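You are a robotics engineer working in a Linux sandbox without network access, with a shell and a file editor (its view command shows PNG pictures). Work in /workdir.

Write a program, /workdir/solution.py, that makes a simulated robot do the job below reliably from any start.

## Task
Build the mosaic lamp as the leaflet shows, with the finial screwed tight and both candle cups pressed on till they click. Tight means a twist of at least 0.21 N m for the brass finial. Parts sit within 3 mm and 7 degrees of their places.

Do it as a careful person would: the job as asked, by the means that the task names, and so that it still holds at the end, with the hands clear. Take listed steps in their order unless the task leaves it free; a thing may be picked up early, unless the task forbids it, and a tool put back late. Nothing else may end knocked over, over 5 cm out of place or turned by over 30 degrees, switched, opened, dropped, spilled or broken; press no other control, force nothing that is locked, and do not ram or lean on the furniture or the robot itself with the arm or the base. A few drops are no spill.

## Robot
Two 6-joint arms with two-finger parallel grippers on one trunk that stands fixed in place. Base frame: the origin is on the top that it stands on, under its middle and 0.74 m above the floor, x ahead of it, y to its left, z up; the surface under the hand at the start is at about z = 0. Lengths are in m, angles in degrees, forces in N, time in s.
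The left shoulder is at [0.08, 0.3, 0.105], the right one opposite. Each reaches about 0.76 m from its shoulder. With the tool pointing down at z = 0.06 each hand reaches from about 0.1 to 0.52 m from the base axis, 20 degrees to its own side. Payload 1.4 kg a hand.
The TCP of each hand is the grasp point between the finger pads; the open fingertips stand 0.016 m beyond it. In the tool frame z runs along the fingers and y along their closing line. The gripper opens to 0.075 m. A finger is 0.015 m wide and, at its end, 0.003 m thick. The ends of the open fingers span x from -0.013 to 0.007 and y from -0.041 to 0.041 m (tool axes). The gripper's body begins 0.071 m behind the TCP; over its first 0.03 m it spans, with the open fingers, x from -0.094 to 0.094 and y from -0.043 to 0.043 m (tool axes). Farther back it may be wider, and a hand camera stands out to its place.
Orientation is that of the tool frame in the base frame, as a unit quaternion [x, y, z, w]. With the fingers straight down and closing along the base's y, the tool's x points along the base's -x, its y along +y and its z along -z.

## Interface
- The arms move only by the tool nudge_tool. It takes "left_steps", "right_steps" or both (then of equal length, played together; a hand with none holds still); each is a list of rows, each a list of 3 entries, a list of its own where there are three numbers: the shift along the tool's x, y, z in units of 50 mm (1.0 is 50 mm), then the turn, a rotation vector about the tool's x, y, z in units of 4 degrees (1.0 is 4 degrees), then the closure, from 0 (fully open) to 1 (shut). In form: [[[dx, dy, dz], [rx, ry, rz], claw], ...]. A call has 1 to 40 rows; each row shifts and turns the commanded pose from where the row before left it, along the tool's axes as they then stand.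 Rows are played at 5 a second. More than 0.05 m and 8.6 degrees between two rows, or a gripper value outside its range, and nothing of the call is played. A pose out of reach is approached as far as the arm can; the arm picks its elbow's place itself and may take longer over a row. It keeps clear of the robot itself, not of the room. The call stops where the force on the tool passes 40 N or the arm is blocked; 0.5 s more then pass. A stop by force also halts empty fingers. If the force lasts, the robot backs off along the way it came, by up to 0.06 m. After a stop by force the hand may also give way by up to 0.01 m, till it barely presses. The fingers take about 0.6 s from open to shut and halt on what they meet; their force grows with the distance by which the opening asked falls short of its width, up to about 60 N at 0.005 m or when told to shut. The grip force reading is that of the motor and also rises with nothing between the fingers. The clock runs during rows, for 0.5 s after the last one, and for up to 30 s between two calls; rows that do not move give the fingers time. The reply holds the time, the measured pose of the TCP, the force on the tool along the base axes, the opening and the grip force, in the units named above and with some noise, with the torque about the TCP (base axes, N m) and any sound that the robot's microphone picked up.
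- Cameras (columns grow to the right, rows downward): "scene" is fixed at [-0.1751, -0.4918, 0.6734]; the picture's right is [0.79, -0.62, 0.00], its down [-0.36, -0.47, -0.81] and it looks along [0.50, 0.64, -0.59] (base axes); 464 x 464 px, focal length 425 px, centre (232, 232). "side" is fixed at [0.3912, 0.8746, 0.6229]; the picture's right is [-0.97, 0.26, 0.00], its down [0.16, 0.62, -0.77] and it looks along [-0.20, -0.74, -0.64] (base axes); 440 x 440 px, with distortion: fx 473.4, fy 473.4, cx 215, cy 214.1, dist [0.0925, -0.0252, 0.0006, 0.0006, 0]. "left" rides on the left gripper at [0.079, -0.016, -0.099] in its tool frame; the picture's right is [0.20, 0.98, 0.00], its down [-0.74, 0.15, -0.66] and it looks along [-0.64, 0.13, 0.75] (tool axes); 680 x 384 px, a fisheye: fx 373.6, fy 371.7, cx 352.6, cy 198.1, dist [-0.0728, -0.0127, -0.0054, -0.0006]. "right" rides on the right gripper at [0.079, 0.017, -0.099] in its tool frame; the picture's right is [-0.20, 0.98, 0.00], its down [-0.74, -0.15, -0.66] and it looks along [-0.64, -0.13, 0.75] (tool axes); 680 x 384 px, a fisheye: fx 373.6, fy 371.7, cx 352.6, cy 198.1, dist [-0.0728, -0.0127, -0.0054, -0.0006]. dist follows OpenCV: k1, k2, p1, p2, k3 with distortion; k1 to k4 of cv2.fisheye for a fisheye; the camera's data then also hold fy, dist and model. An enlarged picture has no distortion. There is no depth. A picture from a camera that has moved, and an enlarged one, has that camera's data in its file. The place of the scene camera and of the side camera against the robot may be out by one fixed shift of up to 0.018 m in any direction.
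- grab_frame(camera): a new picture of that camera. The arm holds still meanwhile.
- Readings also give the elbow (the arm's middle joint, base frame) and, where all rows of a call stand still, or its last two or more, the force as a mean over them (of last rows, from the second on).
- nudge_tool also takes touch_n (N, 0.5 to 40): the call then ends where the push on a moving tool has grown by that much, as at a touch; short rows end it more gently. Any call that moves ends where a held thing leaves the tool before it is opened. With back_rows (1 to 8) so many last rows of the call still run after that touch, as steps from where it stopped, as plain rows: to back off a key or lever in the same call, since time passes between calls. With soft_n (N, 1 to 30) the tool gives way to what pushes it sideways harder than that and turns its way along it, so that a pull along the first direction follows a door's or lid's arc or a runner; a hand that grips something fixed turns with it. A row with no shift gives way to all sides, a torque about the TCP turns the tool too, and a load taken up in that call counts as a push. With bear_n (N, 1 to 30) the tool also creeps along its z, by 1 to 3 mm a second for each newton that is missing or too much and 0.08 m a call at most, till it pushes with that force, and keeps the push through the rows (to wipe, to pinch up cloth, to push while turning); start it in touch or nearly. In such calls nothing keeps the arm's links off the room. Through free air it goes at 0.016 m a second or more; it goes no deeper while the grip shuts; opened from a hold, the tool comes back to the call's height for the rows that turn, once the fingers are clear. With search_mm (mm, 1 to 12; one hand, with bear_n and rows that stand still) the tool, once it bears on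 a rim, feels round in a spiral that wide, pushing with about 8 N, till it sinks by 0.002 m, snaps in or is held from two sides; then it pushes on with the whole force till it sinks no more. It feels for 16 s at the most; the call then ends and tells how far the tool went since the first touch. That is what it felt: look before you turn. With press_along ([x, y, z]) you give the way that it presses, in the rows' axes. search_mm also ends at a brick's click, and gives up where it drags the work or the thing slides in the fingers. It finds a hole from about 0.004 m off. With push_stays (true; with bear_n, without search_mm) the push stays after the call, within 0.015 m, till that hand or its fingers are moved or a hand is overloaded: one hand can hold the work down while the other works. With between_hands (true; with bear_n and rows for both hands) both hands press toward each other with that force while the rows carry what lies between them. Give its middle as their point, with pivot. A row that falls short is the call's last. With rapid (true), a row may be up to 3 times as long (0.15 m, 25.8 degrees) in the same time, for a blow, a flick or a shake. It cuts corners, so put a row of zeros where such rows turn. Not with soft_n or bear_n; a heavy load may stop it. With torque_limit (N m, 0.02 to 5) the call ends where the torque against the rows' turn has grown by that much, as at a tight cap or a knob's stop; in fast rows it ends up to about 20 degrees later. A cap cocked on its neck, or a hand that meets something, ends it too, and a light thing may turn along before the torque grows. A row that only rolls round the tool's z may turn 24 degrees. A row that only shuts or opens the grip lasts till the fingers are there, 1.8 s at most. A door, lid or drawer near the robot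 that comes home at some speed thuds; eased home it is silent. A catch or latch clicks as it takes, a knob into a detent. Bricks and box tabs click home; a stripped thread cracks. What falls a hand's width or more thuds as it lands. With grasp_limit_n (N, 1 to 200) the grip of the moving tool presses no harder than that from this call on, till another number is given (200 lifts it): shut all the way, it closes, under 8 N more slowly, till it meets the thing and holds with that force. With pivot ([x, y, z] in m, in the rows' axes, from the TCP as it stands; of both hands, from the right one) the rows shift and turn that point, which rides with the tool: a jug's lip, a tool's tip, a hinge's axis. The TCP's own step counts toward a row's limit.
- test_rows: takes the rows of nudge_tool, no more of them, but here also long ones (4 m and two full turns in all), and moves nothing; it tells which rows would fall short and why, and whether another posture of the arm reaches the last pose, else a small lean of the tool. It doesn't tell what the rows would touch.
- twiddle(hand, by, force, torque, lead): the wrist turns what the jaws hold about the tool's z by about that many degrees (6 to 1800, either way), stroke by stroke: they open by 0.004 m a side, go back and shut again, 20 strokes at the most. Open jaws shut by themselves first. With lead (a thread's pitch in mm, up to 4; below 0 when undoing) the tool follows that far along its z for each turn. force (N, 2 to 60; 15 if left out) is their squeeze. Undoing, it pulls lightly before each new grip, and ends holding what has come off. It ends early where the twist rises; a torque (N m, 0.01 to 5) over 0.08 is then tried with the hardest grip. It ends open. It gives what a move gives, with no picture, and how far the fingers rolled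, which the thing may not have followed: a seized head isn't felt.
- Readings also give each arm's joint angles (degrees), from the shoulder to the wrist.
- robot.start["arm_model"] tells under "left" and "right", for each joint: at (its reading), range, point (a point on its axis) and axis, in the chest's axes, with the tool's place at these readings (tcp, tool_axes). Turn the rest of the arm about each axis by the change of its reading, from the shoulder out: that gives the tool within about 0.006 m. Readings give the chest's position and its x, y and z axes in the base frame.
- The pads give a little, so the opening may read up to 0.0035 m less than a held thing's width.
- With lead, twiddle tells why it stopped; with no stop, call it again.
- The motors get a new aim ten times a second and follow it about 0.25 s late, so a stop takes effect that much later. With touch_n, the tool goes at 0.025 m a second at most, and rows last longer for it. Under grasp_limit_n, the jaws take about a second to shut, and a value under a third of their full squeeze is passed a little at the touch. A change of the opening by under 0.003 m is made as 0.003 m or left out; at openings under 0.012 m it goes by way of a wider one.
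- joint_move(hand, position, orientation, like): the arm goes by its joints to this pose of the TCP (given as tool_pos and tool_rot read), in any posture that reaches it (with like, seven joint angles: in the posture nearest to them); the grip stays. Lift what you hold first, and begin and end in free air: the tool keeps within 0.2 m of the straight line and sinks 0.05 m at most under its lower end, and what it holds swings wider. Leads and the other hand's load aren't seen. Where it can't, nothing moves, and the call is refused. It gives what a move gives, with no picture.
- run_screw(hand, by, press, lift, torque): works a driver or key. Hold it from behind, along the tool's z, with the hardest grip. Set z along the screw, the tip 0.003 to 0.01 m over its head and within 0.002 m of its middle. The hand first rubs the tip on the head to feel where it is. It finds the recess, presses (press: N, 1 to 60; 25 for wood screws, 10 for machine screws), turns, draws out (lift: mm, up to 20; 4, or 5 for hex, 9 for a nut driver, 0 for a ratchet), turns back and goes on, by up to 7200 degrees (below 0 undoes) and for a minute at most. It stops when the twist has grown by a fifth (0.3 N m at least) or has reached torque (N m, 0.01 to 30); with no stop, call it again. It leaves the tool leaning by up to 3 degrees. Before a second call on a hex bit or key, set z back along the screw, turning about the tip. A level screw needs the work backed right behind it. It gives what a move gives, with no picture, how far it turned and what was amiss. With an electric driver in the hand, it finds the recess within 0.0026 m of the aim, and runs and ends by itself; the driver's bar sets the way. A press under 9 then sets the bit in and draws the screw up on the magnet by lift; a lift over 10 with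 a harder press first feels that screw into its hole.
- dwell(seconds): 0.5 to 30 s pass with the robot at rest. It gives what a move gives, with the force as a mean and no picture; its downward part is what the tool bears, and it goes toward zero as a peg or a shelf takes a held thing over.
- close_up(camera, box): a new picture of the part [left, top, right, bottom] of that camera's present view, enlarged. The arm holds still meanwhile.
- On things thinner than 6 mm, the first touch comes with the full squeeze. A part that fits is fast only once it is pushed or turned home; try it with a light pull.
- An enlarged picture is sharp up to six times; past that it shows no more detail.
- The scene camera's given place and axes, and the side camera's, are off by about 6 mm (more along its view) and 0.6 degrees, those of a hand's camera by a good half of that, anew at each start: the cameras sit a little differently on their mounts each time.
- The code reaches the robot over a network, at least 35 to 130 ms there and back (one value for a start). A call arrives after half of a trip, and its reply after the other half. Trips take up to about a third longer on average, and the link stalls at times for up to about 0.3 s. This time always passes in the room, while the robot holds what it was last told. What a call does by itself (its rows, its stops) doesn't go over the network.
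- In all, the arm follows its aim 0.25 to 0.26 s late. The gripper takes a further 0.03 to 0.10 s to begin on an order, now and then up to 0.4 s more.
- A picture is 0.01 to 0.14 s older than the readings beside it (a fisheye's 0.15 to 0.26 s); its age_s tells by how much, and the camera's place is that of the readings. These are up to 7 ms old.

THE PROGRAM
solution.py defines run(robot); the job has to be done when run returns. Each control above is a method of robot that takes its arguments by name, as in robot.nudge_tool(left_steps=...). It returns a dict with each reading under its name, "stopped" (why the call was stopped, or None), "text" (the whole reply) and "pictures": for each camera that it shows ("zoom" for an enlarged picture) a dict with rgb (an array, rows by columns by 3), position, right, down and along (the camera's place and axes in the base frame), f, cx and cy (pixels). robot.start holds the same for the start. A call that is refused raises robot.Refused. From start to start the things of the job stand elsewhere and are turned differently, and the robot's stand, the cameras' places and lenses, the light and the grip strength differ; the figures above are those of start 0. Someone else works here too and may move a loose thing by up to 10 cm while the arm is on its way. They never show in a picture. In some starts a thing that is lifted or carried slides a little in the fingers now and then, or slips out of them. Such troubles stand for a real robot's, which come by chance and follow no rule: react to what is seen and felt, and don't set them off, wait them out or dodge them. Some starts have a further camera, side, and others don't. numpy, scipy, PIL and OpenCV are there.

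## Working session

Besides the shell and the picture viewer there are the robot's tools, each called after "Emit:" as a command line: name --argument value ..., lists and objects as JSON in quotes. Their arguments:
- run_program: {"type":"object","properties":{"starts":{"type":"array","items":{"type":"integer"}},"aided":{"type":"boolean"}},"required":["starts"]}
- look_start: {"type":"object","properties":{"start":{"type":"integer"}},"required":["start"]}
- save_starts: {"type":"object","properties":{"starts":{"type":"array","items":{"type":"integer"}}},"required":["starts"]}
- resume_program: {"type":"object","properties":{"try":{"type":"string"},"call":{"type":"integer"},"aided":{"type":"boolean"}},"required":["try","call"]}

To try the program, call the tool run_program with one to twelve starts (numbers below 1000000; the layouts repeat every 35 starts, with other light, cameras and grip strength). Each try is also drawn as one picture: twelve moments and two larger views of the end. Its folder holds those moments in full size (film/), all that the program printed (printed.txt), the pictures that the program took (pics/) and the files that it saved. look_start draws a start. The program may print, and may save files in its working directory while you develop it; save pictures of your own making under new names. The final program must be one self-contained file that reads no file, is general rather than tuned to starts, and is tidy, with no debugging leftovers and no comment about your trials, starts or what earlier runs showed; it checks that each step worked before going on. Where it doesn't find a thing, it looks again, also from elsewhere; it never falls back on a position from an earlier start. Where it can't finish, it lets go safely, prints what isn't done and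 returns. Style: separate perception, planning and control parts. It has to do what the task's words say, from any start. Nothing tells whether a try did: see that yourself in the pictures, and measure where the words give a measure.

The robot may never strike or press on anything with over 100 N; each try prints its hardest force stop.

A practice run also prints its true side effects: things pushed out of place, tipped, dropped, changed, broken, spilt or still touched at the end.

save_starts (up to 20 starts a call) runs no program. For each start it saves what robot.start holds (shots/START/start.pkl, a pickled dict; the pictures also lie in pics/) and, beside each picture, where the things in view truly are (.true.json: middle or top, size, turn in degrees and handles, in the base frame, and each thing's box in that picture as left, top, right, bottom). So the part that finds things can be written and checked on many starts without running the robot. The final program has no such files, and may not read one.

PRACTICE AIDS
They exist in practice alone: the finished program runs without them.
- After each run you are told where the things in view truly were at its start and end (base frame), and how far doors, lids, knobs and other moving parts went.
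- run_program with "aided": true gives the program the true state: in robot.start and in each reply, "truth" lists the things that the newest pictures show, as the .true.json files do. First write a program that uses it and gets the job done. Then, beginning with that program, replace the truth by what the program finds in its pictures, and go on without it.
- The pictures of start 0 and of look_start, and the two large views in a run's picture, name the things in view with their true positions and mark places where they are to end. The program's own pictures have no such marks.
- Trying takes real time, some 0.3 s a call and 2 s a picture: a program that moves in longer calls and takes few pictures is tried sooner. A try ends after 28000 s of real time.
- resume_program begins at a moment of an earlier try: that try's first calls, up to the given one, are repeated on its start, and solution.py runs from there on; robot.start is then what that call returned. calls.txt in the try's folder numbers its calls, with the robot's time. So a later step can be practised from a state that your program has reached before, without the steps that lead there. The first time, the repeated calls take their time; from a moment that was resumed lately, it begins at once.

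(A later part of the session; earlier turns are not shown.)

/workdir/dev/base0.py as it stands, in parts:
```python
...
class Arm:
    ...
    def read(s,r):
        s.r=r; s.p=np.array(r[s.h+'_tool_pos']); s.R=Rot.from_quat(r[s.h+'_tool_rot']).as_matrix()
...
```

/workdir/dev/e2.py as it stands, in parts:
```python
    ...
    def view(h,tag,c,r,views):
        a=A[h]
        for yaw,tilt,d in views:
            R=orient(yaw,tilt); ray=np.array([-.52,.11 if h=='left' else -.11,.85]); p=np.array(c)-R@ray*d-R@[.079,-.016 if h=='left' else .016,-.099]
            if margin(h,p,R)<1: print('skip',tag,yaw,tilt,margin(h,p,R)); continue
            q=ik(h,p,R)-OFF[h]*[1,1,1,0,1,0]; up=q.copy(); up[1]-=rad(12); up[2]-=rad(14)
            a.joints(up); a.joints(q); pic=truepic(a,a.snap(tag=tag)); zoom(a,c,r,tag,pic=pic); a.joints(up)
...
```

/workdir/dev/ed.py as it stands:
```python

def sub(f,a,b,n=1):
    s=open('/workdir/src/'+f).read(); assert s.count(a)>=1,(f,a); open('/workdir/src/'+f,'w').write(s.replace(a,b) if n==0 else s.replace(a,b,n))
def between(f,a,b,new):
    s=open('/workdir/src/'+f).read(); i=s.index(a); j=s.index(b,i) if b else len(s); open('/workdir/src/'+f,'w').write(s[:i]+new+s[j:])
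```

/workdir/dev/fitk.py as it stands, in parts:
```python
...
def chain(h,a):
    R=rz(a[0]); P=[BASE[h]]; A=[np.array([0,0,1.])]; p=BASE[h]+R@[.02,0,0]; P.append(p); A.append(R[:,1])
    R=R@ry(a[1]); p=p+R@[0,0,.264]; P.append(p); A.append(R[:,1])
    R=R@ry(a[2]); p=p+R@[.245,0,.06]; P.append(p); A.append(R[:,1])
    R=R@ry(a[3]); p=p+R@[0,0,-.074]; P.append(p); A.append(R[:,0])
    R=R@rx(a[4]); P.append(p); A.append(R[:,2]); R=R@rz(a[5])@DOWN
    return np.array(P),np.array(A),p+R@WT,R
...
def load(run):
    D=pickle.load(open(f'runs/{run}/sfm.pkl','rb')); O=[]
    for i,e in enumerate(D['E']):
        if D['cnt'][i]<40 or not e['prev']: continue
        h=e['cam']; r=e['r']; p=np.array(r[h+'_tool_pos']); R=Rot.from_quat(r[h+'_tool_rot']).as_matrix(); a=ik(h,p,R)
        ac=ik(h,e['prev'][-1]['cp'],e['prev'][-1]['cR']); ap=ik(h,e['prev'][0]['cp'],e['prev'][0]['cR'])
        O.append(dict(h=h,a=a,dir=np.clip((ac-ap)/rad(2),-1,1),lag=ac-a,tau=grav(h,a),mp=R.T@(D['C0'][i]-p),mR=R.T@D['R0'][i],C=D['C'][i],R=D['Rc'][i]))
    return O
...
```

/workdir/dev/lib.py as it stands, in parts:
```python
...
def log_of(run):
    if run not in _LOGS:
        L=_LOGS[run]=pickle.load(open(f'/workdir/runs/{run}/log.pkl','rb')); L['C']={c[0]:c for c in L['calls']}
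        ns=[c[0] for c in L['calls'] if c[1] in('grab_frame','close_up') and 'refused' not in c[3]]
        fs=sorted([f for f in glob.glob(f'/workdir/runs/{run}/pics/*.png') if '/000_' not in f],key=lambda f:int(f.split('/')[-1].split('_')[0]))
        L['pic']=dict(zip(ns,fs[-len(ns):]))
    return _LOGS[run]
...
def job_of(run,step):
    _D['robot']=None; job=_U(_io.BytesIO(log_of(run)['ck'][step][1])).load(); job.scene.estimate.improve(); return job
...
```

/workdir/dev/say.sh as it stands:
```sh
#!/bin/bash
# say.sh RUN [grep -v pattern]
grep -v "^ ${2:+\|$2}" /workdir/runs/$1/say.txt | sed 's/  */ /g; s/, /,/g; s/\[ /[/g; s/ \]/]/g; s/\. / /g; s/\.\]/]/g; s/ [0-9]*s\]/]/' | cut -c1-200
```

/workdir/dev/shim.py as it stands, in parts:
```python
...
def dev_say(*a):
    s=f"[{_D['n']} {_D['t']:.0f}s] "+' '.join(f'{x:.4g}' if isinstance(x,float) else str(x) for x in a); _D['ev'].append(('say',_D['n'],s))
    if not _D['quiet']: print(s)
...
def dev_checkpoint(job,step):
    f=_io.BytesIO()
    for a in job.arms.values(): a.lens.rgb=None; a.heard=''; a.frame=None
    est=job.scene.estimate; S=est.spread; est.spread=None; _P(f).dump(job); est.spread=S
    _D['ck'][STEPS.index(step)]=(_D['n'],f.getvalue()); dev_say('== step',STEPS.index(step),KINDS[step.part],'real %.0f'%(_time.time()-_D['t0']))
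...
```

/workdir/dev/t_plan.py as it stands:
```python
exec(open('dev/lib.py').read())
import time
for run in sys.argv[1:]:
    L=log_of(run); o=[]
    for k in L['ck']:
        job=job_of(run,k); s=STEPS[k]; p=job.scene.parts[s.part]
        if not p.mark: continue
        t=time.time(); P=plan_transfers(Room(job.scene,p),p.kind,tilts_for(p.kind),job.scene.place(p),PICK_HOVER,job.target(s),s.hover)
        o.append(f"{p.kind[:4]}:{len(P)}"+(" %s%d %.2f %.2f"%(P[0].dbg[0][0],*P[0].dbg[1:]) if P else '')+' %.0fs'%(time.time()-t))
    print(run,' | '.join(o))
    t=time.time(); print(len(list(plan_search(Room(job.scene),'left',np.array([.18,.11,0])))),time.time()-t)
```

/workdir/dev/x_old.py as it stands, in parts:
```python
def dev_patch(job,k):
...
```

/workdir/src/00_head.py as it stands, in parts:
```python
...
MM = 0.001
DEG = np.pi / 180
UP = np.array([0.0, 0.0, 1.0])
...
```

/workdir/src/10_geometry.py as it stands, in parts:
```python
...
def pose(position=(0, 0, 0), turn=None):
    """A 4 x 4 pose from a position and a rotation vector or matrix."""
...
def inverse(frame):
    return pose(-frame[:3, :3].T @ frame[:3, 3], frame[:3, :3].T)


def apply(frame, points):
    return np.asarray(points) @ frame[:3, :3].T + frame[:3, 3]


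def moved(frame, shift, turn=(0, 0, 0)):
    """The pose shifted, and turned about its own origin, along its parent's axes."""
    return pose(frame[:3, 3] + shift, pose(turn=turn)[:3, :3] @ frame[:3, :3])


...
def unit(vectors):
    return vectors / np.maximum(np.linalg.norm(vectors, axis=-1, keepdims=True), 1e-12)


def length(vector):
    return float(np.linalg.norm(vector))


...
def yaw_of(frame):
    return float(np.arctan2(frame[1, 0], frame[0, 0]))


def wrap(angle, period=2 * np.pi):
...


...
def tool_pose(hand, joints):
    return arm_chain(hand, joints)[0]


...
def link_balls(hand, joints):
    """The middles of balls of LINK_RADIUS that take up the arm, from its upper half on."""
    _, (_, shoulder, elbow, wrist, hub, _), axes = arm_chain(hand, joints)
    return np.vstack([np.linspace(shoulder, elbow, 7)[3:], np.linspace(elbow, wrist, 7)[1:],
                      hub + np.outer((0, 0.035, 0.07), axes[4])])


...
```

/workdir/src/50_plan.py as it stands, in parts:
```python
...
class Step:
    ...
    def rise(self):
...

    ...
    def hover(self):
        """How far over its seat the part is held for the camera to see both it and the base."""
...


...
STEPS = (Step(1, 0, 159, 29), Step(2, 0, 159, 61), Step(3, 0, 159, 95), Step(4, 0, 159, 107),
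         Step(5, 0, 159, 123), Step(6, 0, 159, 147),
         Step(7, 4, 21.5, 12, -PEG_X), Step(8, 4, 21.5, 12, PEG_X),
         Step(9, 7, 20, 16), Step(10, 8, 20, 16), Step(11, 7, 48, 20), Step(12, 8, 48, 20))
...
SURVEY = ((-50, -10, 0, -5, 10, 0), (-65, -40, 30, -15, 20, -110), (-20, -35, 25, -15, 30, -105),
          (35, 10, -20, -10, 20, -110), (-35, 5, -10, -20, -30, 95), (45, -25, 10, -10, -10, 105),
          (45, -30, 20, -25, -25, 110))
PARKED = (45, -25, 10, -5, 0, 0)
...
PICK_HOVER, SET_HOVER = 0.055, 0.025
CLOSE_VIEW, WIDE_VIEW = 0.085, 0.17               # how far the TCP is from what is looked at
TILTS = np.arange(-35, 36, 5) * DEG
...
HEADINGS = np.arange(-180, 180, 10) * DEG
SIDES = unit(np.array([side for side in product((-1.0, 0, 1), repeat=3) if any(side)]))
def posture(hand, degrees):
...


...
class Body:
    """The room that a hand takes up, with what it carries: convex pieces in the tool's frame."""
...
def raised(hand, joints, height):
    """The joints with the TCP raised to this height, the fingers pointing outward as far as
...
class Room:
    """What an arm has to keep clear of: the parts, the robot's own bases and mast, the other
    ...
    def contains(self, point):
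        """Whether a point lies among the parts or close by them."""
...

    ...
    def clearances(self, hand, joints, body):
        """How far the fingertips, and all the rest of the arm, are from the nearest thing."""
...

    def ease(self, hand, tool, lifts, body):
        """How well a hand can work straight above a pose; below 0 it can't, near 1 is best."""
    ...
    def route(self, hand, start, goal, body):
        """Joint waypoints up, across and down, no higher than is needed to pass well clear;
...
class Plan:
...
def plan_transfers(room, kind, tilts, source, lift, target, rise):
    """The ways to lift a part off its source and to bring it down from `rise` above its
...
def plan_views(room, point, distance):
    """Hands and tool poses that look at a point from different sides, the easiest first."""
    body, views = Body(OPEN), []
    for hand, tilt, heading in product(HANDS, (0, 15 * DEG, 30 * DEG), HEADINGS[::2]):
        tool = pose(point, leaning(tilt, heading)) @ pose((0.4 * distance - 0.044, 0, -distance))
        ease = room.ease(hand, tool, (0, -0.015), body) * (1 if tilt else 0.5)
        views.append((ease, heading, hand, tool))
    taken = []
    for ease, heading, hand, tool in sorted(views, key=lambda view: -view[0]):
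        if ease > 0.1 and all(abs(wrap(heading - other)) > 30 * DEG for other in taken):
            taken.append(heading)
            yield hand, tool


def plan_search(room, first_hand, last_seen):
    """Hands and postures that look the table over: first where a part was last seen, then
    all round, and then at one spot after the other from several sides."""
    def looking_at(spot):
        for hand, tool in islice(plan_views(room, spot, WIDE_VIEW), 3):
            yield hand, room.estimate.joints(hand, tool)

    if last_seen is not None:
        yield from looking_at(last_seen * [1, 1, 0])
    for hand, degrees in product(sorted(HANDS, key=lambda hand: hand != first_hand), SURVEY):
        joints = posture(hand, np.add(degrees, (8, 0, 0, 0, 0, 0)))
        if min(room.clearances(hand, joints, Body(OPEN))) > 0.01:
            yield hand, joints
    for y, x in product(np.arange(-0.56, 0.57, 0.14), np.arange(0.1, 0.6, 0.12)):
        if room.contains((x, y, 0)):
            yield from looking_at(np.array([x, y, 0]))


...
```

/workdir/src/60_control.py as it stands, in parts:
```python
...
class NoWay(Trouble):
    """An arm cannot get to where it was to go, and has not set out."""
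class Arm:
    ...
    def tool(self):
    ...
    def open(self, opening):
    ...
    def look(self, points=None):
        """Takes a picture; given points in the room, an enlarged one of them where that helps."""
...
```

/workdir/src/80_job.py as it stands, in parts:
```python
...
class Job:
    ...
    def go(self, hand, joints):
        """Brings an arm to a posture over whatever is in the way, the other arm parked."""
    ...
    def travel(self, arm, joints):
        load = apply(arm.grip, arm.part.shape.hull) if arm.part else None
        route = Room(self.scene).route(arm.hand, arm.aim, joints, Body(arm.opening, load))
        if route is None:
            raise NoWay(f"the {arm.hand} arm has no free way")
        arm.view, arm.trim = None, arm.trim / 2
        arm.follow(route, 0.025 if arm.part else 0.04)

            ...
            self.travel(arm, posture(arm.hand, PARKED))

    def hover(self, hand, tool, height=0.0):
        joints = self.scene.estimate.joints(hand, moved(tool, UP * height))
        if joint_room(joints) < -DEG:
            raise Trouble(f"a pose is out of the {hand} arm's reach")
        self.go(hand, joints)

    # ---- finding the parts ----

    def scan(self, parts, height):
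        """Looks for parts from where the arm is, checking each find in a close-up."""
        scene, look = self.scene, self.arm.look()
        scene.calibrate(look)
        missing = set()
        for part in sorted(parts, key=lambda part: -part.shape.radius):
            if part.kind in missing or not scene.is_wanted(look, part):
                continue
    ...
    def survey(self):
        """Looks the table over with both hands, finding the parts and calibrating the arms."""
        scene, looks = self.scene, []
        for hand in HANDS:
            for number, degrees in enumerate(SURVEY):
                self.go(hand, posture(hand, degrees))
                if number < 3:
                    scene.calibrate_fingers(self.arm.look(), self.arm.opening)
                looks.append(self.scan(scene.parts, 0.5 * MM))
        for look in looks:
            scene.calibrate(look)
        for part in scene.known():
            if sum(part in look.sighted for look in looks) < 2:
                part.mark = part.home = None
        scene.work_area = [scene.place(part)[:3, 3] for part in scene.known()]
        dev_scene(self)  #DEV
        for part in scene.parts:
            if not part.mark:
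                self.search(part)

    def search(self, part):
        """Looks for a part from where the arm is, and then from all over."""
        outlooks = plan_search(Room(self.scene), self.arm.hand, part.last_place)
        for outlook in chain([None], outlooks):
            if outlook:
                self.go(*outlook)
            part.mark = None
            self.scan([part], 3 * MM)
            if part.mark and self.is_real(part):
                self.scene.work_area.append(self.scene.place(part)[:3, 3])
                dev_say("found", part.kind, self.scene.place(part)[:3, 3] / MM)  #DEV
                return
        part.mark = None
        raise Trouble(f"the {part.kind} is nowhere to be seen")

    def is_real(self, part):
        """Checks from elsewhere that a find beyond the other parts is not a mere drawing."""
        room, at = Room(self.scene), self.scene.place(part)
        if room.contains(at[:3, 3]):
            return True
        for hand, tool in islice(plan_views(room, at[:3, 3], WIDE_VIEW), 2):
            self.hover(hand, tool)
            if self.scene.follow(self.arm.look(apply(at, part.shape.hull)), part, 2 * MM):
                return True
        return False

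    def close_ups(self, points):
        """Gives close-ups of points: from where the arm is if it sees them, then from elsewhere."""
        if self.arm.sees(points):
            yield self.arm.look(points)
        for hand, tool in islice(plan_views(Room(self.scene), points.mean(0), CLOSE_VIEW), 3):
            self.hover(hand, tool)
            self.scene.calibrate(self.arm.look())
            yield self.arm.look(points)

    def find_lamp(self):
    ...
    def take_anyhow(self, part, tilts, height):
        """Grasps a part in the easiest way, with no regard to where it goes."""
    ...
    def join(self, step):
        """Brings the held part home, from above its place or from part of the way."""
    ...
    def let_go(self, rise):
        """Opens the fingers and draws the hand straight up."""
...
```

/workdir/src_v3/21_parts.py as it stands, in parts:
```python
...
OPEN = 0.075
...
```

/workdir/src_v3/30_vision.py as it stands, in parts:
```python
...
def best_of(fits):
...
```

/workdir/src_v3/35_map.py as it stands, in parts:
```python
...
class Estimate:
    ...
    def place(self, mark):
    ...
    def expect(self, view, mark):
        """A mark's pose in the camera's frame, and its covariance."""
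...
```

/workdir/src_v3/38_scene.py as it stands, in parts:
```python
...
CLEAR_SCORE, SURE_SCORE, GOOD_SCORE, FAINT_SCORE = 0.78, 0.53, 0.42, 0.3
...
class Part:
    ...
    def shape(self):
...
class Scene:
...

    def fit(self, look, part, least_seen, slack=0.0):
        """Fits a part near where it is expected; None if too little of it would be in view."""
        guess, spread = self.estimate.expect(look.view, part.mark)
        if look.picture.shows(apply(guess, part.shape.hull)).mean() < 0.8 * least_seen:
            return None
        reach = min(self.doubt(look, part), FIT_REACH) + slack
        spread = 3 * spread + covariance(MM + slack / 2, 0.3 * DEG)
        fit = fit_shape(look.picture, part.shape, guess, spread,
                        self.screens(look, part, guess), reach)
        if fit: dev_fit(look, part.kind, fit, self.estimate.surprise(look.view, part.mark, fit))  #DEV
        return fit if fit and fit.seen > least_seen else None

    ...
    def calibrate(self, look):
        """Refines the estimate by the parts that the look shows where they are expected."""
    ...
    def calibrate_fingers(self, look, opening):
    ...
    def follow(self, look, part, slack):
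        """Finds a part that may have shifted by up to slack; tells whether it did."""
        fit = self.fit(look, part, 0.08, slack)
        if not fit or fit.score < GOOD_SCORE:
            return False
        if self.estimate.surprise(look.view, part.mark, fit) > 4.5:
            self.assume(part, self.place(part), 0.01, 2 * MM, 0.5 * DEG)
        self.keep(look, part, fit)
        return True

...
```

```bash
cd /workdir && H=420 python3 dev/fits.py /tmp/a.png 015_start16 458,459,503,580; dev/say.sh 015_start16 "twist\|turned\|lowered\|press\|confirm\|raw\|drawn\|TEXT every" | sed -n '/== step 6/,$p' | head -70; python3 dev/t_plan.py 015_start15 015_start28 015_start24 015_start19
```

```text
[609] == step 6 cup real 2068
[617] anyhow cup right 5 0.62 0.63
[625] shut 0.0569 [-0.3 -0.2 -0.2 0.1 0.1 -0.2]
[626] aside [191.4 110.2 3.8]
[635] plan cup right 17 0.86 0.76
[638] TROUBLE the cup is not where it was [183,106,4,-114,0]
[640] found cup [189.3 104.8 5.9]
[640] plan cup right 17 0.86 0.76
[649] shut 0.0569 [-0.2 -0.8 -2.3 -0.1 -0.1 0.1]
[655] grip [0.4 0.3 0.8 -0 -0 0] opening 0.0569
[655] base True ['bracket','bell','collar','foot'] [-0.9 0.2 -0.1] from foot [-3.1 -80.2 118.7]
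[659] above [0.1 -0.4 -0.7 -0.3 0.1 -0]
[665] TEXT heard: snap
[671] placed 1 [-0.9 -0.1 1 0.4 -0.3 0] [282,-150,120,-134,0]
[671] == step 7 cup real 2223
[672] plan cup right 17 0.73 0.73
[680] shut 0.0562 [0.2 0.2 -0.7 -0.1 -0.1 -0.1]
[685] grip [0.7 0.3 -0.6 -0.2 -0.1 0.2] opening 0.0562
[685] base True ['bracket','finial'] [-0.7 0.3 0.2] from foot [1.4 79.9 119]
[689] above [-0.6 -0.1 -0.2 -0.1 0.1 -0]
[695] TEXT heard: snap
[701] placed 1 [-0.3 -1 0.7 0.1 -0.2 0] [287,10,120,-160,0]
[701] == step 8 candle real 2309
[702] plan candle right 20 0.79 0.61
[711] shut 0.0353 [0.4 0.6 -0.7 0.1 0.1 0.1]
[716] grip [-0 -0.2 0.9 0.1 0.1 -0.1] opening 0.0353
[716] base True ['bracket','cup','red bead','collar','cup','finial'] [-0.1 0.2 0.2] from foot [-4.1 -80.3 135.9]
[720] above [-0.6 -0.1 -0.1 -0.1 0.2 0]
[726] placed 1 [-0.1 0.7 -0.2 -0.1 0.8 0] [281,-150,137,-94,0]
[726] == step 9 candle real 2359
[727] plan candle right 20 0.8 0.58
[735] shut 0.0353 [-0.5 -0.2 -1.1 -0 0.4 -0.1]
[740] grip [-0.2 -0.3 0.8 0.1 0.2 -0.1] opening 0.0353
[740] base True ['cup'] [-0.1 -0.2 0.3] from foot [0.8 78.6 135.9]
[744] above [-0.5 0.4 0.6 0.1 0 -0]
[750] placed 1 [-0.6 0.6 -0.2 -0.8 0.5 0] [286,10,137,177,0]
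[750] == step 10 shade real 2401
[750] plan shade right 20 0.81 0.58
[758] shut 0.0572 [0.2 -0.5 -1.1 -0.1 0.1 -0.1]
[763] grip [0.4 0 -0.2 0.1 0.1 -0.1] opening 0.0572
[763] base True ['cup','red bead','collar','candle','candle','cup','finial'] [0.2 -0.1 -0.1] from foot [-4.1 -80.5 140]
[767] above [-1.1 0.9 -0 -0.1 0.2 -0]
[775] placed 1 [0.2 -0.6 -0.3 0.1 -0.3 0] [281,-150,140,-43,0]
[775] == step 11 shade real 2465
[775] plan shade right 25 0.88 0.69
[783] shut 0.0572 [0.3 -0.7 -0.6 -0.2 0.1 -0.1]
[788] grip [0.1 0.2 -0.1 0 0 -0] opening 0.0572
[788] base True ['cup','candle'] [0 0.1 0] from foot [1.1 78.3 139.9]
[792] above [-0.8 0.9 0.1 -0.1 -0.1 0]
[800] placed 1 [-0.4 0.2 -0.4 0 0 0] [287,10,140,-33,0]
015_start15 bell:9 l-25 0.66 0.29 1s | blue:41 r-20 0.65 0.56 2s | coll:178 r20 0.84 0.72 2s | brac:49 r25 0.71 0.67 1s | red :49 l25 0.72 0.68 1s | fini:61 r14 0.87 0.72 0s | cup:29 r11 0.70 0.75 0s | cup:0 0s | cand:182 r15 0.80 0.60 2s
50 0.9885742664337158
015_start28 bell:15 l-25 0.67 0.39 1s | blue:70 r-20 0.69 0.53 2s | coll:171 r20 0.81 0.70 2s | brac:51 l25 0.77 0.62 1s | red :75 l25 0.69 0.70 1s | fini:59 r17 0.86 0.72 0s | cup:0 0s | cup:29 r14 0.66 0.68 0s | cand:151 r15 0.80 0.58 1s | cand:88 r20 0.76 0.60 1s | shad:91 r20 0.87 0.65 1s | shad:88 r25 0.88 0.73 1s
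47 1.0203578472137451
015_start24 bell:15 l-25 0.69 0.47 1s | blue:66 l-25 0.72 0.61 2s | coll:167 l20 0.88 0.65 2s | brac:55 l20 0.78 0.55 1s | red :43 l-25 0.71 0.55 1s | fini:59 r17 0.85 0.71 0s | cup:2 r11 0.48 0.67 0s | cup:0 0s | cand:101 r15 0.82 0.57 1s | cand:93 r20 0.82 0.61 1s | shad:55 r20 0.84 0.61 1s | shad:67 r25 0.88 0.72 1s
43 0.954582691192627
015_start19 bell:7 l-25 0.53 0.43 1s | blue:45 l-25 0.74 0.60 1s | coll:182 l20 0.87 0.69 1s | brac:62 l20 0.71 0.54 1s | red :131 l20 0.88 0.67 1s | fini:61 l17 0.84 0.69 0s | cup:65 l17 0.82 0.73 0s | cup:40 l17 0.77 0.67 0s | cand:124 l20 0.77 0.60 2s | cand:101 l20 0.79 0.63 2s | shad:60 l25 0.80 0.71 1s | shad:12 l35 0.79 0.80 1s
44 0.7246570587158203Traceback (most recent call last):
  File "/workdir/dev/fits.py", line 21, in <module>
    a=sys.argv[2:]; sheet([shot(r,int(n),marks=not os.environ.get('PLAIN')) for r,ns in zip(a[::2],a[1::2]) for n in ns.split(',')],sys.argv[1],int(os.environ.get('H',420)))
                           ~~~~^^^^^^^^^^^^^^^^^^^^^^^^^^^^^^^^^^^^^^^^^^^^
  File "/workdir/dev/fits.py", line 6, in shot
    f=L[run]['pic'][n]; im=cv2.imread(f); k=0
      ~~~~~~~~~~~~~^^^
KeyError: 459
```

View /tmp/a.png

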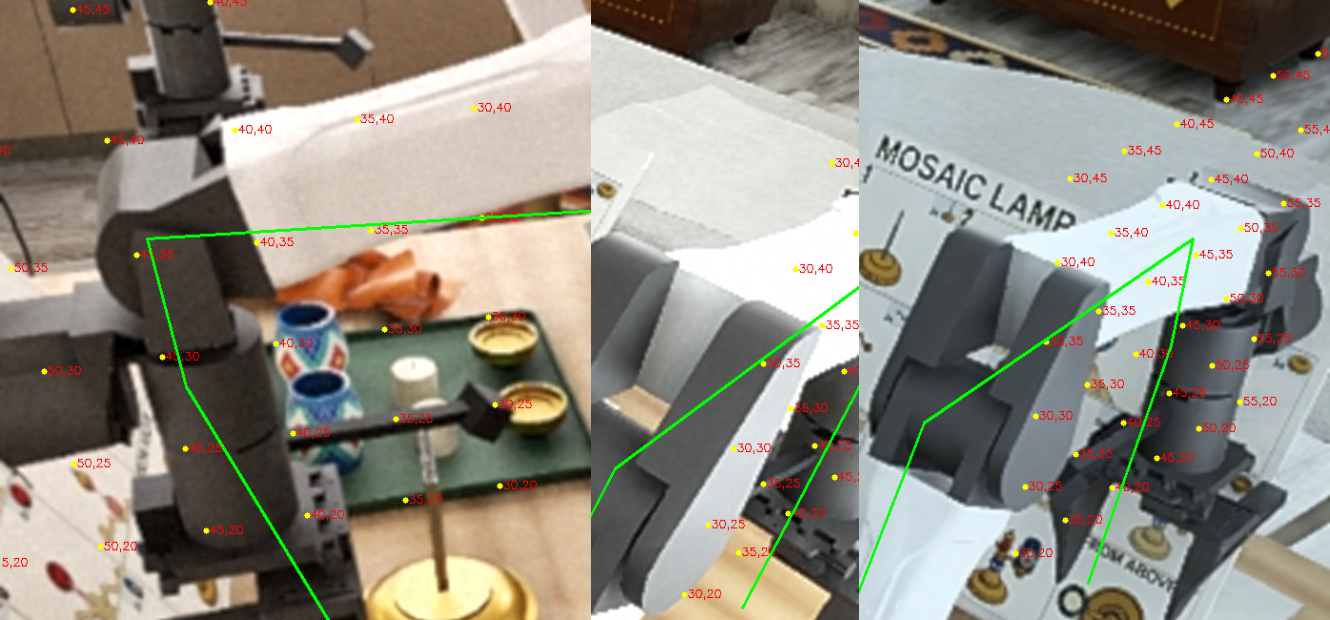

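```bash
cd /workdir && cat > dev/t_brk2.py <<'E'
exec(open('dev/lib.py').read())
import re
for run in sorted(glob.glob('runs/015_*')):
    run=run[5:]; L=log_of(run); S=[e[2] for e in L['ev'] if e[0]=='say']
    st=[(int(s[1:].split()[0]),)+tuple(float(x) for x in np.array(s.split())[[3,4,6]]) for s in S if '] stem' in s]
    def tr(k,name):
        for n in range(L['ck'][k][0],0,-1):
            T=[t for t in (L['C'][n][3].get('truth') or []) if name in t['name']]
            if T: return T[0]
    j=job_of(run,4); sc=j.scene
    # gauge from homes
    T0=pickle.load(open(f'shots/{int(run[9:])%35}/start.pkl','rb')); import json
    th=json.load(open(glob.glob(f'shots/{int(run[9:])%35}/pics/*scene*.true.json')[0]))['things']
    A=np.array([sc.estimate.place(p.home)[:2,3] for p in sc.parts]); C=np.array([t['centre'][:2] for t in th if 'tray' not in t['name']]); B=C[np.linalg.norm(A[:,None]-C,axis=2).argmin(1)]; ok=np.linalg.norm(A-B,axis=1)<.02
    a,b=(X[ok]@[1,1j] for X in (A,B)); g=np.angle(((a-a.mean())*np.conj(b-b.mean())).sum())/DEG
    y=lambda k: wrap(yaw_of(job_of(run,k).scene.place(job_of(run,k).scene.parts[4]))+90*DEG,np.pi)/DEG-g
    print(run[9:],'gauge %.1f stem %.1f'%(g,sc.stem_yaw/DEG-g),'brk est %.1f %.1f'%(y(4),y(8)),'true',tr(4,'bracket')['yaw'],tr(5,'bracket')['yaw'],tr(8,'bracket')['yaw'],'foot',tr(8,'foot')['yaw'],' '.join('%d:%.1f/%.2f@%.0f'%(n,a-g,s,b) for n,a,s,b in st))
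E
python3 dev/t_brk2.py
```

```text
11 gauge 0.2 stem -0.3 brk est -1.2 -1.0 true -91.0 -91.0 -92.0 foot -90.0 162:0.4/0.89@-139 167:0.8/0.80@128 172:-0.2/0.86@-146 176:-1.3/0.79@-106 194:1.0/0.79@128 199:-0.3/0.86@-146 203:-1.2/0.82@-106
13 gauge 0.3 stem -0.2 brk est 0.1 -0.6 true -90.0 -90.0 -91.0 foot -90.0 181:-0.2/0.91@-140 187:0.8/0.83@126 192:-0.3/0.85@-148 196:-1.2/0.81@-107
15 gauge -1.4 stem 0.5 brk est 0.2 -0.4 true -90.0 -90.0 -91.0 foot -90.0 179:1.9/0.84@128 184:-0.6/0.86@-147 189:2.3/0.80@126 194:-1.0/0.82@-107
16 gauge 0.1 stem -1.3 brk est -1.1 -1.2 true -91.0 -91.0 -92.0 foot -90.0 172:-1.7/0.82@129 176:-2.2/0.81@127 181:-0.1/0.83@-146 185:-1.2/0.78@-106
18 gauge 0.3 stem -0.7 brk est -0.8 -1.7 true -91.0 -91.0 -91.0 foot -90.0 170:0.0/0.90@-139 175:-2.3/0.82@128 180:-0.5/0.83@-147 184:-1.5/0.75@-107
19 gauge -0.4 stem -0.1 brk est -0.2 -0.6 true 90.0 90.0 89.0 foot -90.0 169:-2.9/0.71@169 173:-1.0/0.75@166 177:1.6/0.86@126 181:-1.4/0.81@-154
21 gauge 0.6 stem -0.4 brk est -0.4 -0.8 true -90.0 -90.0 -91.0 foot -90.0 166:0.0/0.85@-148 172:-0.4/0.83@127 177:-0.4/0.84@-146 181:-1.3/0.76@-106
24 gauge 0.5 stem 0.3 brk est 0.3 -0.2 true -90.0 -90.0 -90.0 foot -90.0 164:1.0/0.80@130 168:1.1/0.80@127 173:0.1/0.86@-146 177:-1.2/0.79@-106
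25 gauge 0.5 stem -0.3 brk est -0.7 -1.0 true 89.0 89.0 89.0 foot -90.0 165:-1.1/0.71@168 169:-1.0/0.70@166 174:1.8/0.79@126 178:-1.6/0.82@-154
28 gauge -0.5 stem -0.4 brk est -0.3 0.0 true -90.0 -90.0 -90.0 foot -90.0 164:-0.5/0.90@-149 169:-0.2/0.84@-146 174:0.3/0.83@126 179:-1.1/0.79@-106
```

```bash
cd /workdir && cat > /tmp/e.py <<'E'
exec(open('dev/ed.py').read())
f='38_scene.py'
sub(f,'''    def fit(self, look, part, least_seen, slack=0.0):
        """Fits a part near where it is expected; None if too little of it would be in view."""
        guess, spread = self.estimate.expect(look.view, part.mark)
''','''    def fit(self, look, part, least_seen, slack=0.0, farther=0.0):
        """Fits a part near where it is expected; None if too little of it would be in view."""
        guess, spread = self.estimate.expect(look.view, part.mark)
        guess = moved(guess, unit(guess[:3, 3]) * farther)
''')
sub(f,'''        fit = self.fit(look, part, 0.08, slack)
''','''        fit = self.fit(look, part, 0.08, slack)
        if fit and fit.score < SURE_SCORE:
            fit = best_of(self.fit(look, part, 0.08, slack, slack * i) for i in range(-2, 3))
''')
f='50_plan.py'
sub(f,'Hands and tool poses that look at','Hands and postures that look at')
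sub(f,'''            taken.append(heading)
            yield hand, tool''','''            taken.append(heading)
            yield hand, room.estimate.joints(hand, tool)''')
sub(f,'''        if ease > 0.1 and all(abs(wrap(heading - other)) > 30 * DEG for other in taken):''','''        is_new = all(abs(wrap(heading - other)) > 30 * DEG for other in taken)
        if ease > 0.1 and is_new and len(taken) < 3:''')
sub(f,'from different sides, the easiest first','from three sides, the easiest first')
between(f,'    def looking_at(spot):','    if last_seen is not None','')
sub(f,'looking_at(last_seen * [1, 1, 0])','plan_views(room, last_seen * [1, 1, 0], WIDE_VIEW)')
sub(f,'looking_at(np.array([x, y, 0]))','plan_views(room, (x, y, 0), WIDE_VIEW)')
f='80_job.py'
sub(f,'''    # ---- finding the parts ----
''','''    def tour(self, outlooks):
        """Goes to those hands' postures that there is a free way to, giving the arm at each."""
        for hand, joints in outlooks:
            try:
                self.go(hand, joints)
            except NoWay:
                continue
            yield self.arm

    # ---- finding the parts ----
''')
sub(f,'''            for number, degrees in enumerate(SURVEY):
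                self.go(hand, posture(hand, degrees))
                if number < 3:
                    scene.calibrate_fingers(self.arm.look(), self.arm.opening)
''','''            outlooks = [(hand, posture(hand, degrees)) for degrees in SURVEY]
            for number, arm in enumerate(self.tour(outlooks)):
                if number < 3:
                    scene.calibrate_fingers(arm.look(), arm.opening)
''')
sub(f,'''        for outlook in chain([None], outlooks):
            if outlook:
                self.go(*outlook)
''','''        for _ in chain([self.arm], self.tour(outlooks)):
''')
between(f,'        if room.contains(at[:3, 3]):\n            return True','    def close_ups','''        return room.contains(at[:3, 3]) or any(
            self.scene.follow(arm.look(apply(at, part.shape.hull)), part, 2 * MM)
            for arm in self.tour(islice(plan_views(room, at[:3, 3], WIDE_VIEW), 2)))

''')
sub(f,'''        for hand, tool in islice(plan_views(Room(self.scene), points.mean(0), CLOSE_VIEW), 3):
            self.hover(hand, tool)
            self.scene.calibrate(self.arm.look())
            yield self.arm.look(points)
''','''        for arm in self.tour(plan_views(Room(self.scene), points.mean(0), CLOSE_VIEW)):
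            self.scene.calibrate(arm.look())
            yield arm.look(points)
''')
sub(f,'''            raise NoWay(f"the''','''            dev_say("NOWAY", arm.hand, arm.aim / DEG, joints / DEG)  #DEV
            raise NoWay(f"the''')
E
python3 /tmp/e.py && cat > dev/x_tip.py <<'E'

def dev_tip(job,part,angle):
    sc=job.scene
    job.take_anyhow(part,TILTS,PICK_HOVER); arm=job.arm; arm.rise(PICK_HOVER)
    at=arm.pose; room=Room(sc); body=Body(OPEN,apply(arm.grip,part.shape.hull)); best=[]
    mid=apply(at,part.shape.middle)
    for z in np.arange(0.04,0.16,0.01):
        for sign,yaw,dx,dy in product((-1,1),HEADINGS[::3],(0,-.02,.02),(0,-.02,.02)):
            P=pose((mid[0]+dx,mid[1]+dy,z),UP*yaw)@pose(turn=arm.tool[:3,1]*sign*angle*DEG)@pose(turn=at[:3,:3])@pose(-part.shape.middle)
            best.append((room.ease(arm.hand,P@inverse(arm.grip),(0,.03),body),P))
        e,P=max(best,key=lambda b:b[0])
        if e>.2: break
    dev_say('tip',part.kind,z,e)
    job.hover(arm.hand,P@inverse(arm.grip)); part.last_place=P[:3,3]; job.let_go(.03)
    return P

def dev_where(job,part,P):
    key={'blue bead':'blue eye','candle':'votive','shade':'mosaic shade'}.get(part.kind,part.kind)
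    for c in _D['calls'][::-1][:3]:
        T=[t for t in (c[3].get('truth') or []) if key in t['name']]
        if T: return min(T,key=lambda t:length(np.array(t['centre'])-P[:3,3])-t['tilt']/100)
E
cat > dev/x_tipdata.py <<'E'

def dev_resume(job,k):
    dev_patch(job,k); sc=job.scene
    for i,angle in ((6,80),(5,80),(2,80),(8,50),(10,80),(11,75),(1,110)):
        part=sc.parts[i]
        try:
            P=dev_tip(job,part,angle); job.arm.look(); t=dev_where(job,part,P); dev_say('lies',t and (t['centre'],t['yaw'],t['tilt']))
            for arm in job.tour(plan_views(Room(sc),P[:3,3]*[1,1,0],WIDE_VIEW)):
                sc.calibrate(arm.look()); n=_D['n']; t=dev_where(job,part,P)
                if t: arm.look(np.array(t['centre'])+SIDES*length([part.shape.radius,part.shape.height/2])*.9); dev_say('DATA',i,n,_D['n'],*t['centre'],t['yaw'],t['tilt'])
        except Trouble as e: dev_say('TROUBLE',e); job.let_go(.05)
    dev_checkpoint(job,STEPS[1])
E
python3 tools/build.py resume 015_start24 0 dev/x_old.py dev/x_tip.py dev/x_tipdata.py
```

```text
resume at call 67
2194 lines
```

Emit:
resume_program --try "015_start24" --call 67 --aided true

```text
start 24: the program ran to its end; ended at 383 s after 154 calls; force stops 0; side effects: none; picture: runs/016_start24/film.png
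truly, at the start (base frame, m): brass bell middle [0.335, 0.27, 0.02], turned -90.0 degrees; blue eye bead middle [0.185, 0.19, 0.021], turned -90.0 degrees; brass collar middle [0.335, 0.11, 0.01], turned -90.0 degrees; two-armed bracket middle [0.26, 0.195, 0.016], turned -90.0 degrees; red bead middle [0.185, 0.275, 0.016], turned -90.0 degrees; votive candle middle [0.235, -0.297, 0.02], turned -49.0 degrees; mosaic shade middle [0.328, -0.264, 0.039], turned -91.0 degrees; votive candle middle [0.243, -0.372, 0.02], turned -91.0 degrees; mosaic shade middle [0.325, -0.374, 0.039], turned -91.0 degrees; brass finial middle [0.185, 0.11, 0.024], turned 90.0 degrees; candle cup middle [0.166, -0.26, 0.018], turned 89.0 degrees; candle cup middle [0.163, -0.37, 0.018], turned 89.0 degrees; yellow t-shirt middle [0.335, 0.434, 0.035], its own corners (two of the hem, then the upper outer ends) [[0.356, 0.344, 0.014], [0.369, 0.429, 0.002], [0.407, 0.504, 0.001], [0.245, 0.395, 0.004]], the middle of its top edge [0.294, 0.52, 0.004], 22% lying open; green shade tray middle [0.246, -0.317, 0.007], turned -91.0 degrees; green stem tray middle [0.26, 0.195, 0.007], turned -90.0 degrees; lamp leaflet middle [0.52, -0.105, 0.133], turned -92.0 degrees
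truly, at the end (base frame, m): brass bell middle [0.334, 0.27, 0.02], turned -90.0 degrees; blue eye bead middle [0.191, 0.249, 0.023], turned 5.0 degrees; brass collar middle [0.335, 0.11, 0.01], turned -90.0 degrees; two-armed bracket middle [0.26, 0.195, 0.016], turned -90.0 degrees; red bead middle [0.185, 0.28, 0.016], turned -76.0 degrees; votive candle middle [0.235, -0.297, 0.02], turned -49.0 degrees; mosaic shade middle [0.305, -0.226, 0.032], turned 51.0 degrees; votive candle middle [0.262, -0.373, 0.022], turned 40.0 degrees; mosaic shade middle [0.325, -0.374, 0.039], turned -91.0 degrees; brass finial middle [0.208, 0.131, 0.018], turned -9.0 degrees; candle cup middle [0.166, -0.26, 0.018], turned 89.0 degrees; candle cup middle [0.163, -0.37, 0.018], turned 89.0 degrees; green stem tray middle [0.26, 0.195, 0.007], turned -90.0 degrees; yellow t-shirt middle [0.335, 0.434, 0.035], its own corners (two of the hem, then the upper outer ends) [[0.356, 0.344, 0.014], [0.369, 0.429, 0.002], [0.407, 0.504, 0.001], [0.245, 0.395, 0.004]], the middle of its top edge [0.294, 0.52, 0.004], 22% lying open; green shade tray middle [0.246, -0.317, 0.007], turned -91.0 degrees; orange napkin middle [0.319, -0.567, 0.018], its own corners [[0.327, -0.548, 0.001], [0.421, -0.593, 0.001], [0.231, -0.557, 0.04], [0.183, -0.553, 0.001]], 22% lying open
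[221 383s] == step 1 blue bead real 457 | real 457 s
```

```bash
cd /workdir && dev/say.sh 016_start24 "TEXT every\|shut"; PLAIN=1 H=300 python3 dev/fits.py /tmp/a.png 016_start24 $(grep DATA runs/016_start24/say.txt | awk 'NR%3==1{printf "%s%s,%s", s, $5,$6; s=","}')
```

```text
[68] anyhow finial left 10 0.86 0.86
[78] tip finial 0.1 0.6146
[84] lies ([0.204,0.142,0.015],76.0,119)
[90] DATA 6 89 90 0.204 0.142 0.015 76 119
[95] DATA 6 94 95 0.204 0.142 0.015 76 119
[99] DATA 6 98 99 0.204 0.142 0.015 76 119
[100] anyhow red bead left 0 0.69 0.69
[109] tip red bead 0.15 -1
[109] TROUBLE a pose is out of the left arm's reach
[113] anyhow blue bead left 10 0.84 0.84
[122] tip blue bead 0.1 0.2091
[128] lies ([0.191,0.249,0.023],5.0,72)
[133] DATA 2 132 133 0.191 0.249 0.023 5 72
[138] DATA 2 137 138 0.191 0.249 0.023 5 72
[142] DATA 2 141 142 0.191 0.249 0.023 5 72
[149] anyhow cup right -25 0.58 0.58
[150] NOWAY right [-45 -25 10 -5 -0 -0] [55 -10.3 40.8 -9.3 -14.9 32.3]
[150] TROUBLE the right arm has no free way
[153] anyhow candle right 15 0.79 0.79
[162] tip candle 0.09 0.4424
[168] lies ([0.262,-0.373,0.022],40.0,90)
[172] DATA 10 171 172 0.262 -0.373 0.022 40 90
[176] DATA 10 175 176 0.262 -0.373 0.022 40 90
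[180] DATA 10 179 180 0.262 -0.373 0.022 40 90
[180] anyhow shade right 15 0.86 0.86
[189] tip shade 0.07 0.5567
[195] lies ([0.305,-0.226,0.032],51.0,90)
[200] DATA 11 199 200 0.305 -0.226 0.032 51 90
[204] DATA 11 203 204 0.305 -0.226 0.032 51 90
[208] DATA 11 207 208 0.305 -0.226 0.032 51 90
[208] anyhow bell left 10 0.87 0.87
[218] tip bell 0.15 -1
[218] TROUBLE a pose is out of the left arm's reach
[221] == step 1 blue bead real 457
```

View /tmp/a.png

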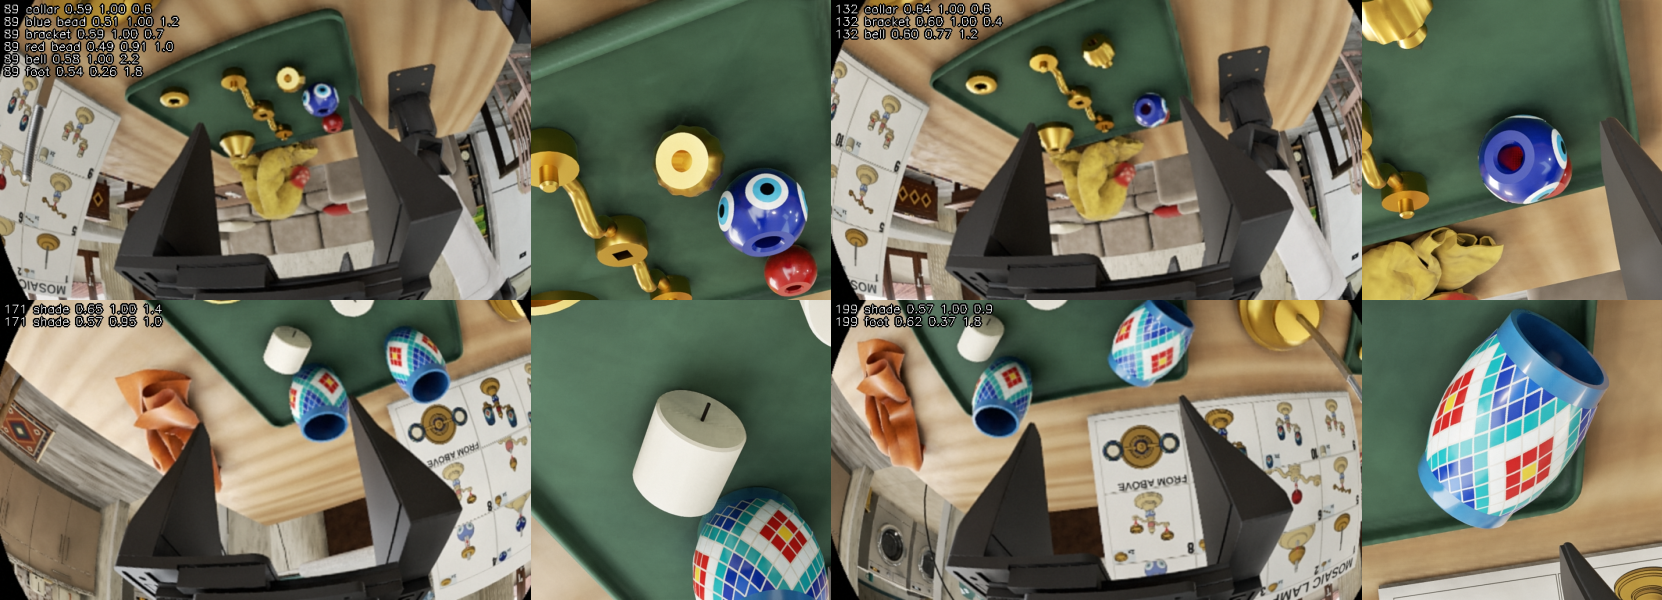

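```bash
cd /workdir && cat > /tmp/t.py <<'E'
exec(open('dev/lib.py').read())
np.set_printoptions(precision=0)
job=job_of('015_start24',0); sc=job.scene; room=Room(sc); body=Body(OPEN); h='right'
a=np.array([-45,-25,10,-5,0,0])*DEG; b=np.array([55,-10.3,40.8,-9.3,-14.9,32.3])*DEG
g=lambda Q: np.array([min(room.clearances(h,q,body)) for q in Q])*1e3
print(g([a,b]),tool_pose(h,b)[:3,3]*1e3,link_balls(h,b)[-1]*1e3)
for z in (.1,.14,.18,.22,.3): q=raised(h,b,z); print(z,q/DEG,g([q]),link_balls(h,q)[-1]*1e3,g(np.linspace(a,q,12)))
for run,k in (('015_start24',7),('015_start28',6),('015_start15',7)):
    job=job_of(run,k); sc=job.scene; p=sc.parts[STEPS[k].part]; at=sc.place(p)
    P=plan_transfers(Room(sc,p),'cup',np.arange(-50,40,5)*DEG,at,PICK_HOVER,at,PICK_HOVER); print(run,at[:3,3]*1e3,len(P))
    for pl in P[:12]:
        q=sc.estimate.joints(pl.hand,moved(pl.pick,UP*PICK_HOVER)); print('  ',pl.dbg[0],pl.dbg[1],float(pl.dbg[2]),q/DEG,Room(sc).route(pl.hand,posture(pl.hand,PARKED),q,body) is not None)
E
python3 /tmp/t.py
```

```text
[27. 10.] [ 169. -258.   92.] [205. -93. 198.]
0.1 [ 55. -11.  39.  -7. -15.  32.] [8.] [205. -93. 205.] [27. 29. 31. 32. 35. 36. 38. 40. 35. 27. 18.  8.]
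0.14 [ 55. -27.  35.  -4. -15.  32.] [4.] [ 183. -125.  287.] [27. 26. 26. 25. 25. 25. 24. 24. 24. 21. 11.  4.]
0.18 [ 55. -42.  30.  -4. -15.  32.] [3.] [ 150. -171.  358.] [27. 24. 22. 19. 18. 15. 13. 10.  9.  7.  5.  3.]
0.22 [ 55. -49.  23.  -4. -15.  32.] [-2.] [ 126. -205.  407.] [27. 23. 20. 17. 14. 11.  8.  5.  3.  1. -1. -2.]
0.3 [ 55. -50.   8.  -4. -15.  32.] [-3.] [  93. -253.  484.] [27. 23. 20. 16. 14. 10.  7.  4.  2. -0. -2. -3.]
015_start24 [ 164. -258.    3.] 21
   right -10 0.55 [ -1. -21.  43. -13.   5. -39.] False
   right -15 0.53 [ -4. -17.  41. -11.   7. -35.] False
   right -15 0.49 [ 50. -19.  43. -11. -10.  39.] False
   right 0 0.35 [ 36. -29.  44. -15.  -1.  43.] False
   right -20 0.53 [ 53. -15.  42. -10. -13.  35.] False
   right -20 0.52 [ -7. -12.  40. -10.   9. -32.] False
   right -25 0.58 [ 55. -10.  41.  -9. -15.  32.] False
   right -20 0.46 [-11. -15.  42. -10.  11. -38.] False
   right -15 0.35 [ -8. -19.  43. -11.   8. -41.] False
   right -25 0.49 [ -9.  -8.  39.  -9.  11. -29.] False
   right -30 0.57 [ 57.  -6.  40.  -8. -17.  29.] False
   right -10 0.21 [ 46. -23.  43. -12.  -8.  43.] False
015_start28 [ 165. -284.    4.] 6
   right -25 0.27 [10. -2. 35. -8.  0.  2.] True
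   right -30 0.28 [ 49.  -8.  42.  -9. -14.  30.] False
   right -25 0.08 [ 5. -2. 35. -8.  2. -3.] True
   right -25 0.08 [15. -2. 35. -8. -2.  6.] True
   right -35 0.12 [ 50.  -3.  41.  -8. -16.  27.] False
   right -40 0.08 [ 58.  -1.  43.  -8. -19.  28.] False
015_start15 [ 172. -281.    4.] 2
   right -25 0.23 [ 11.  -3.  34. -11.   1.  -1.] True
   right -40 0.11 [ 59.  -2.  43. -11. -18.  24.] False
```

```bash
cd /workdir && python3 - <<'E'
exec(open('dev/ed.py').read())
sub('10_geometry.py','np.linspace(shoulder, elbow, 7)[3:]','np.linspace(shoulder, elbow, 7)[4:]')
sub('10_geometry.py','that take up the arm, from its upper half on.','that take up the elbow, forearm and wrist.')
E
cat >> /tmp/t.py <<'E'
job=job_of('015_start24',7); sc=job.scene; room=Room(sc); b=np.array([-1,-21,43,-13,5,-39])*DEG
for z in (.08,.1,.14,.18,.22,.3): q=raised(h,b,z); print(z,q/DEG,g([q]),link_balls(h,q)[-1]*1e3,g(np.linspace(a,q,12)))
E
python3 /tmp/t.py
```

```text
[40. 10.] [ 169. -258.   92.] [205. -93. 198.]
0.1 [ 55. -11.  39.  -7. -15.  32.] [8.] [205. -93. 205.] [40. 40. 40. 40. 40. 40. 40. 40. 35. 27. 18.  8.]
0.14 [ 55. -27.  35.  -4. -15.  32.] [4.] [ 183. -125.  287.] [40. 40. 40. 40. 40. 40. 40. 38. 31. 21. 11.  4.]
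0.18 [ 55. -42.  30.  -4. -15.  32.] [17.] [ 150. -171.  358.] [40. 40. 40. 40. 40. 40. 40. 40. 36. 28. 23. 17.]
0.22 [ 55. -49.  23.  -4. -15.  32.] [38.] [ 126. -205.  407.] [40. 40. 40. 40. 40. 40. 40. 40. 40. 40. 40. 38.]
0.3 [ 55. -50.   8.  -4. -15.  32.] [40.] [  93. -253.  484.] [40. 40. 40. 40. 40. 40. 40. 40. 40. 40. 40. 40.]
015_start24 [ 164. -258.    3.] 21
   right -10 0.55 [ -1. -21.  43. -13.   5. -39.] True
   right -15 0.53 [ -4. -17.  41. -11.   7. -35.] True
   right -15 0.49 [ 50. -19.  43. -11. -10.  39.] True
   right 0 0.35 [ 36. -29.  44. -15.  -1.  43.] True
   right -20 0.53 [ 53. -15.  42. -10. -13.  35.] True
   right -20 0.52 [ -7. -12.  40. -10.   9. -32.] True
   right -25 0.58 [ 55. -10.  41.  -9. -15.  32.] True
   right -20 0.46 [-11. -15.  42. -10.  11. -38.] True
   right -15 0.35 [ -8. -19.  43. -11.   8. -41.] True
   right -25 0.49 [ -9.  -8.  39.  -9.  11. -29.] True
   right -30 0.57 [ 57.  -6.  40.  -8. -17.  29.] True
   right -10 0.21 [ 46. -23.  43. -12.  -8.  43.] True
015_start28 [ 165. -284.    4.] 6
   right -25 0.27 [10. -2. 35. -8.  0.  2.] True
   right -30 0.28 [ 49.  -8.  42.  -9. -14.  30.] True
   right -25 0.08 [ 5. -2. 35. -8.  2. -3.] True
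   right -25 0.08 [15. -2. 35. -8. -2.  6.] True
   right -35 0.12 [ 50.  -3.  41.  -8. -16.  27.] False
   right -40 0.08 [ 58.  -1.  43.  -8. -19.  28.] True
015_start15 [ 172. -281.    4.] 2
   right -25 0.23 [ 11.  -3.  34. -11.   1.  -1.] True
   right -40 0.11 [ 59.  -2.  43. -11. -18.  24.] False
0.08 [ -1. -21.  43. -13.   5. -39.] [6.] [ 293. -304.  231.] [40. 40. 40. 40. 40. 40. 40. 40. 35. 25. 11.  6.]
0.1 [ -1. -21.  40. -10.   5. -39.] [7.] [ 293. -304.  245.] [40. 40. 40. 40. 40. 40. 40. 40. 33. 23. 16.  7.]
0.14 [ -1. -29.  34.  -4.   5. -39.] [8.] [ 269. -304.  303.] [40. 40. 40. 40. 40. 40. 40. 40. 34. 25. 15.  8.]
0.18 [ -1. -43.  29.  -4.   5. -39.] [19.] [ 212. -303.  368.] [40. 40. 40. 40. 40. 40. 40. 40. 40. 31. 24. 19.]
0.22 [ -1. -49.  22.  -4.   5. -39.] [40.] [ 171. -302.  414.] [40. 40. 40. 40. 40. 40. 40. 40. 40. 40. 40. 40.]
0.3 [ -1. -51.   7.  -4.   5. -39.] [39.] [ 114. -301.  487.] [40. 40. 40. 40. 40. 40. 40. 40. 40. 40. 40. 39.]
```

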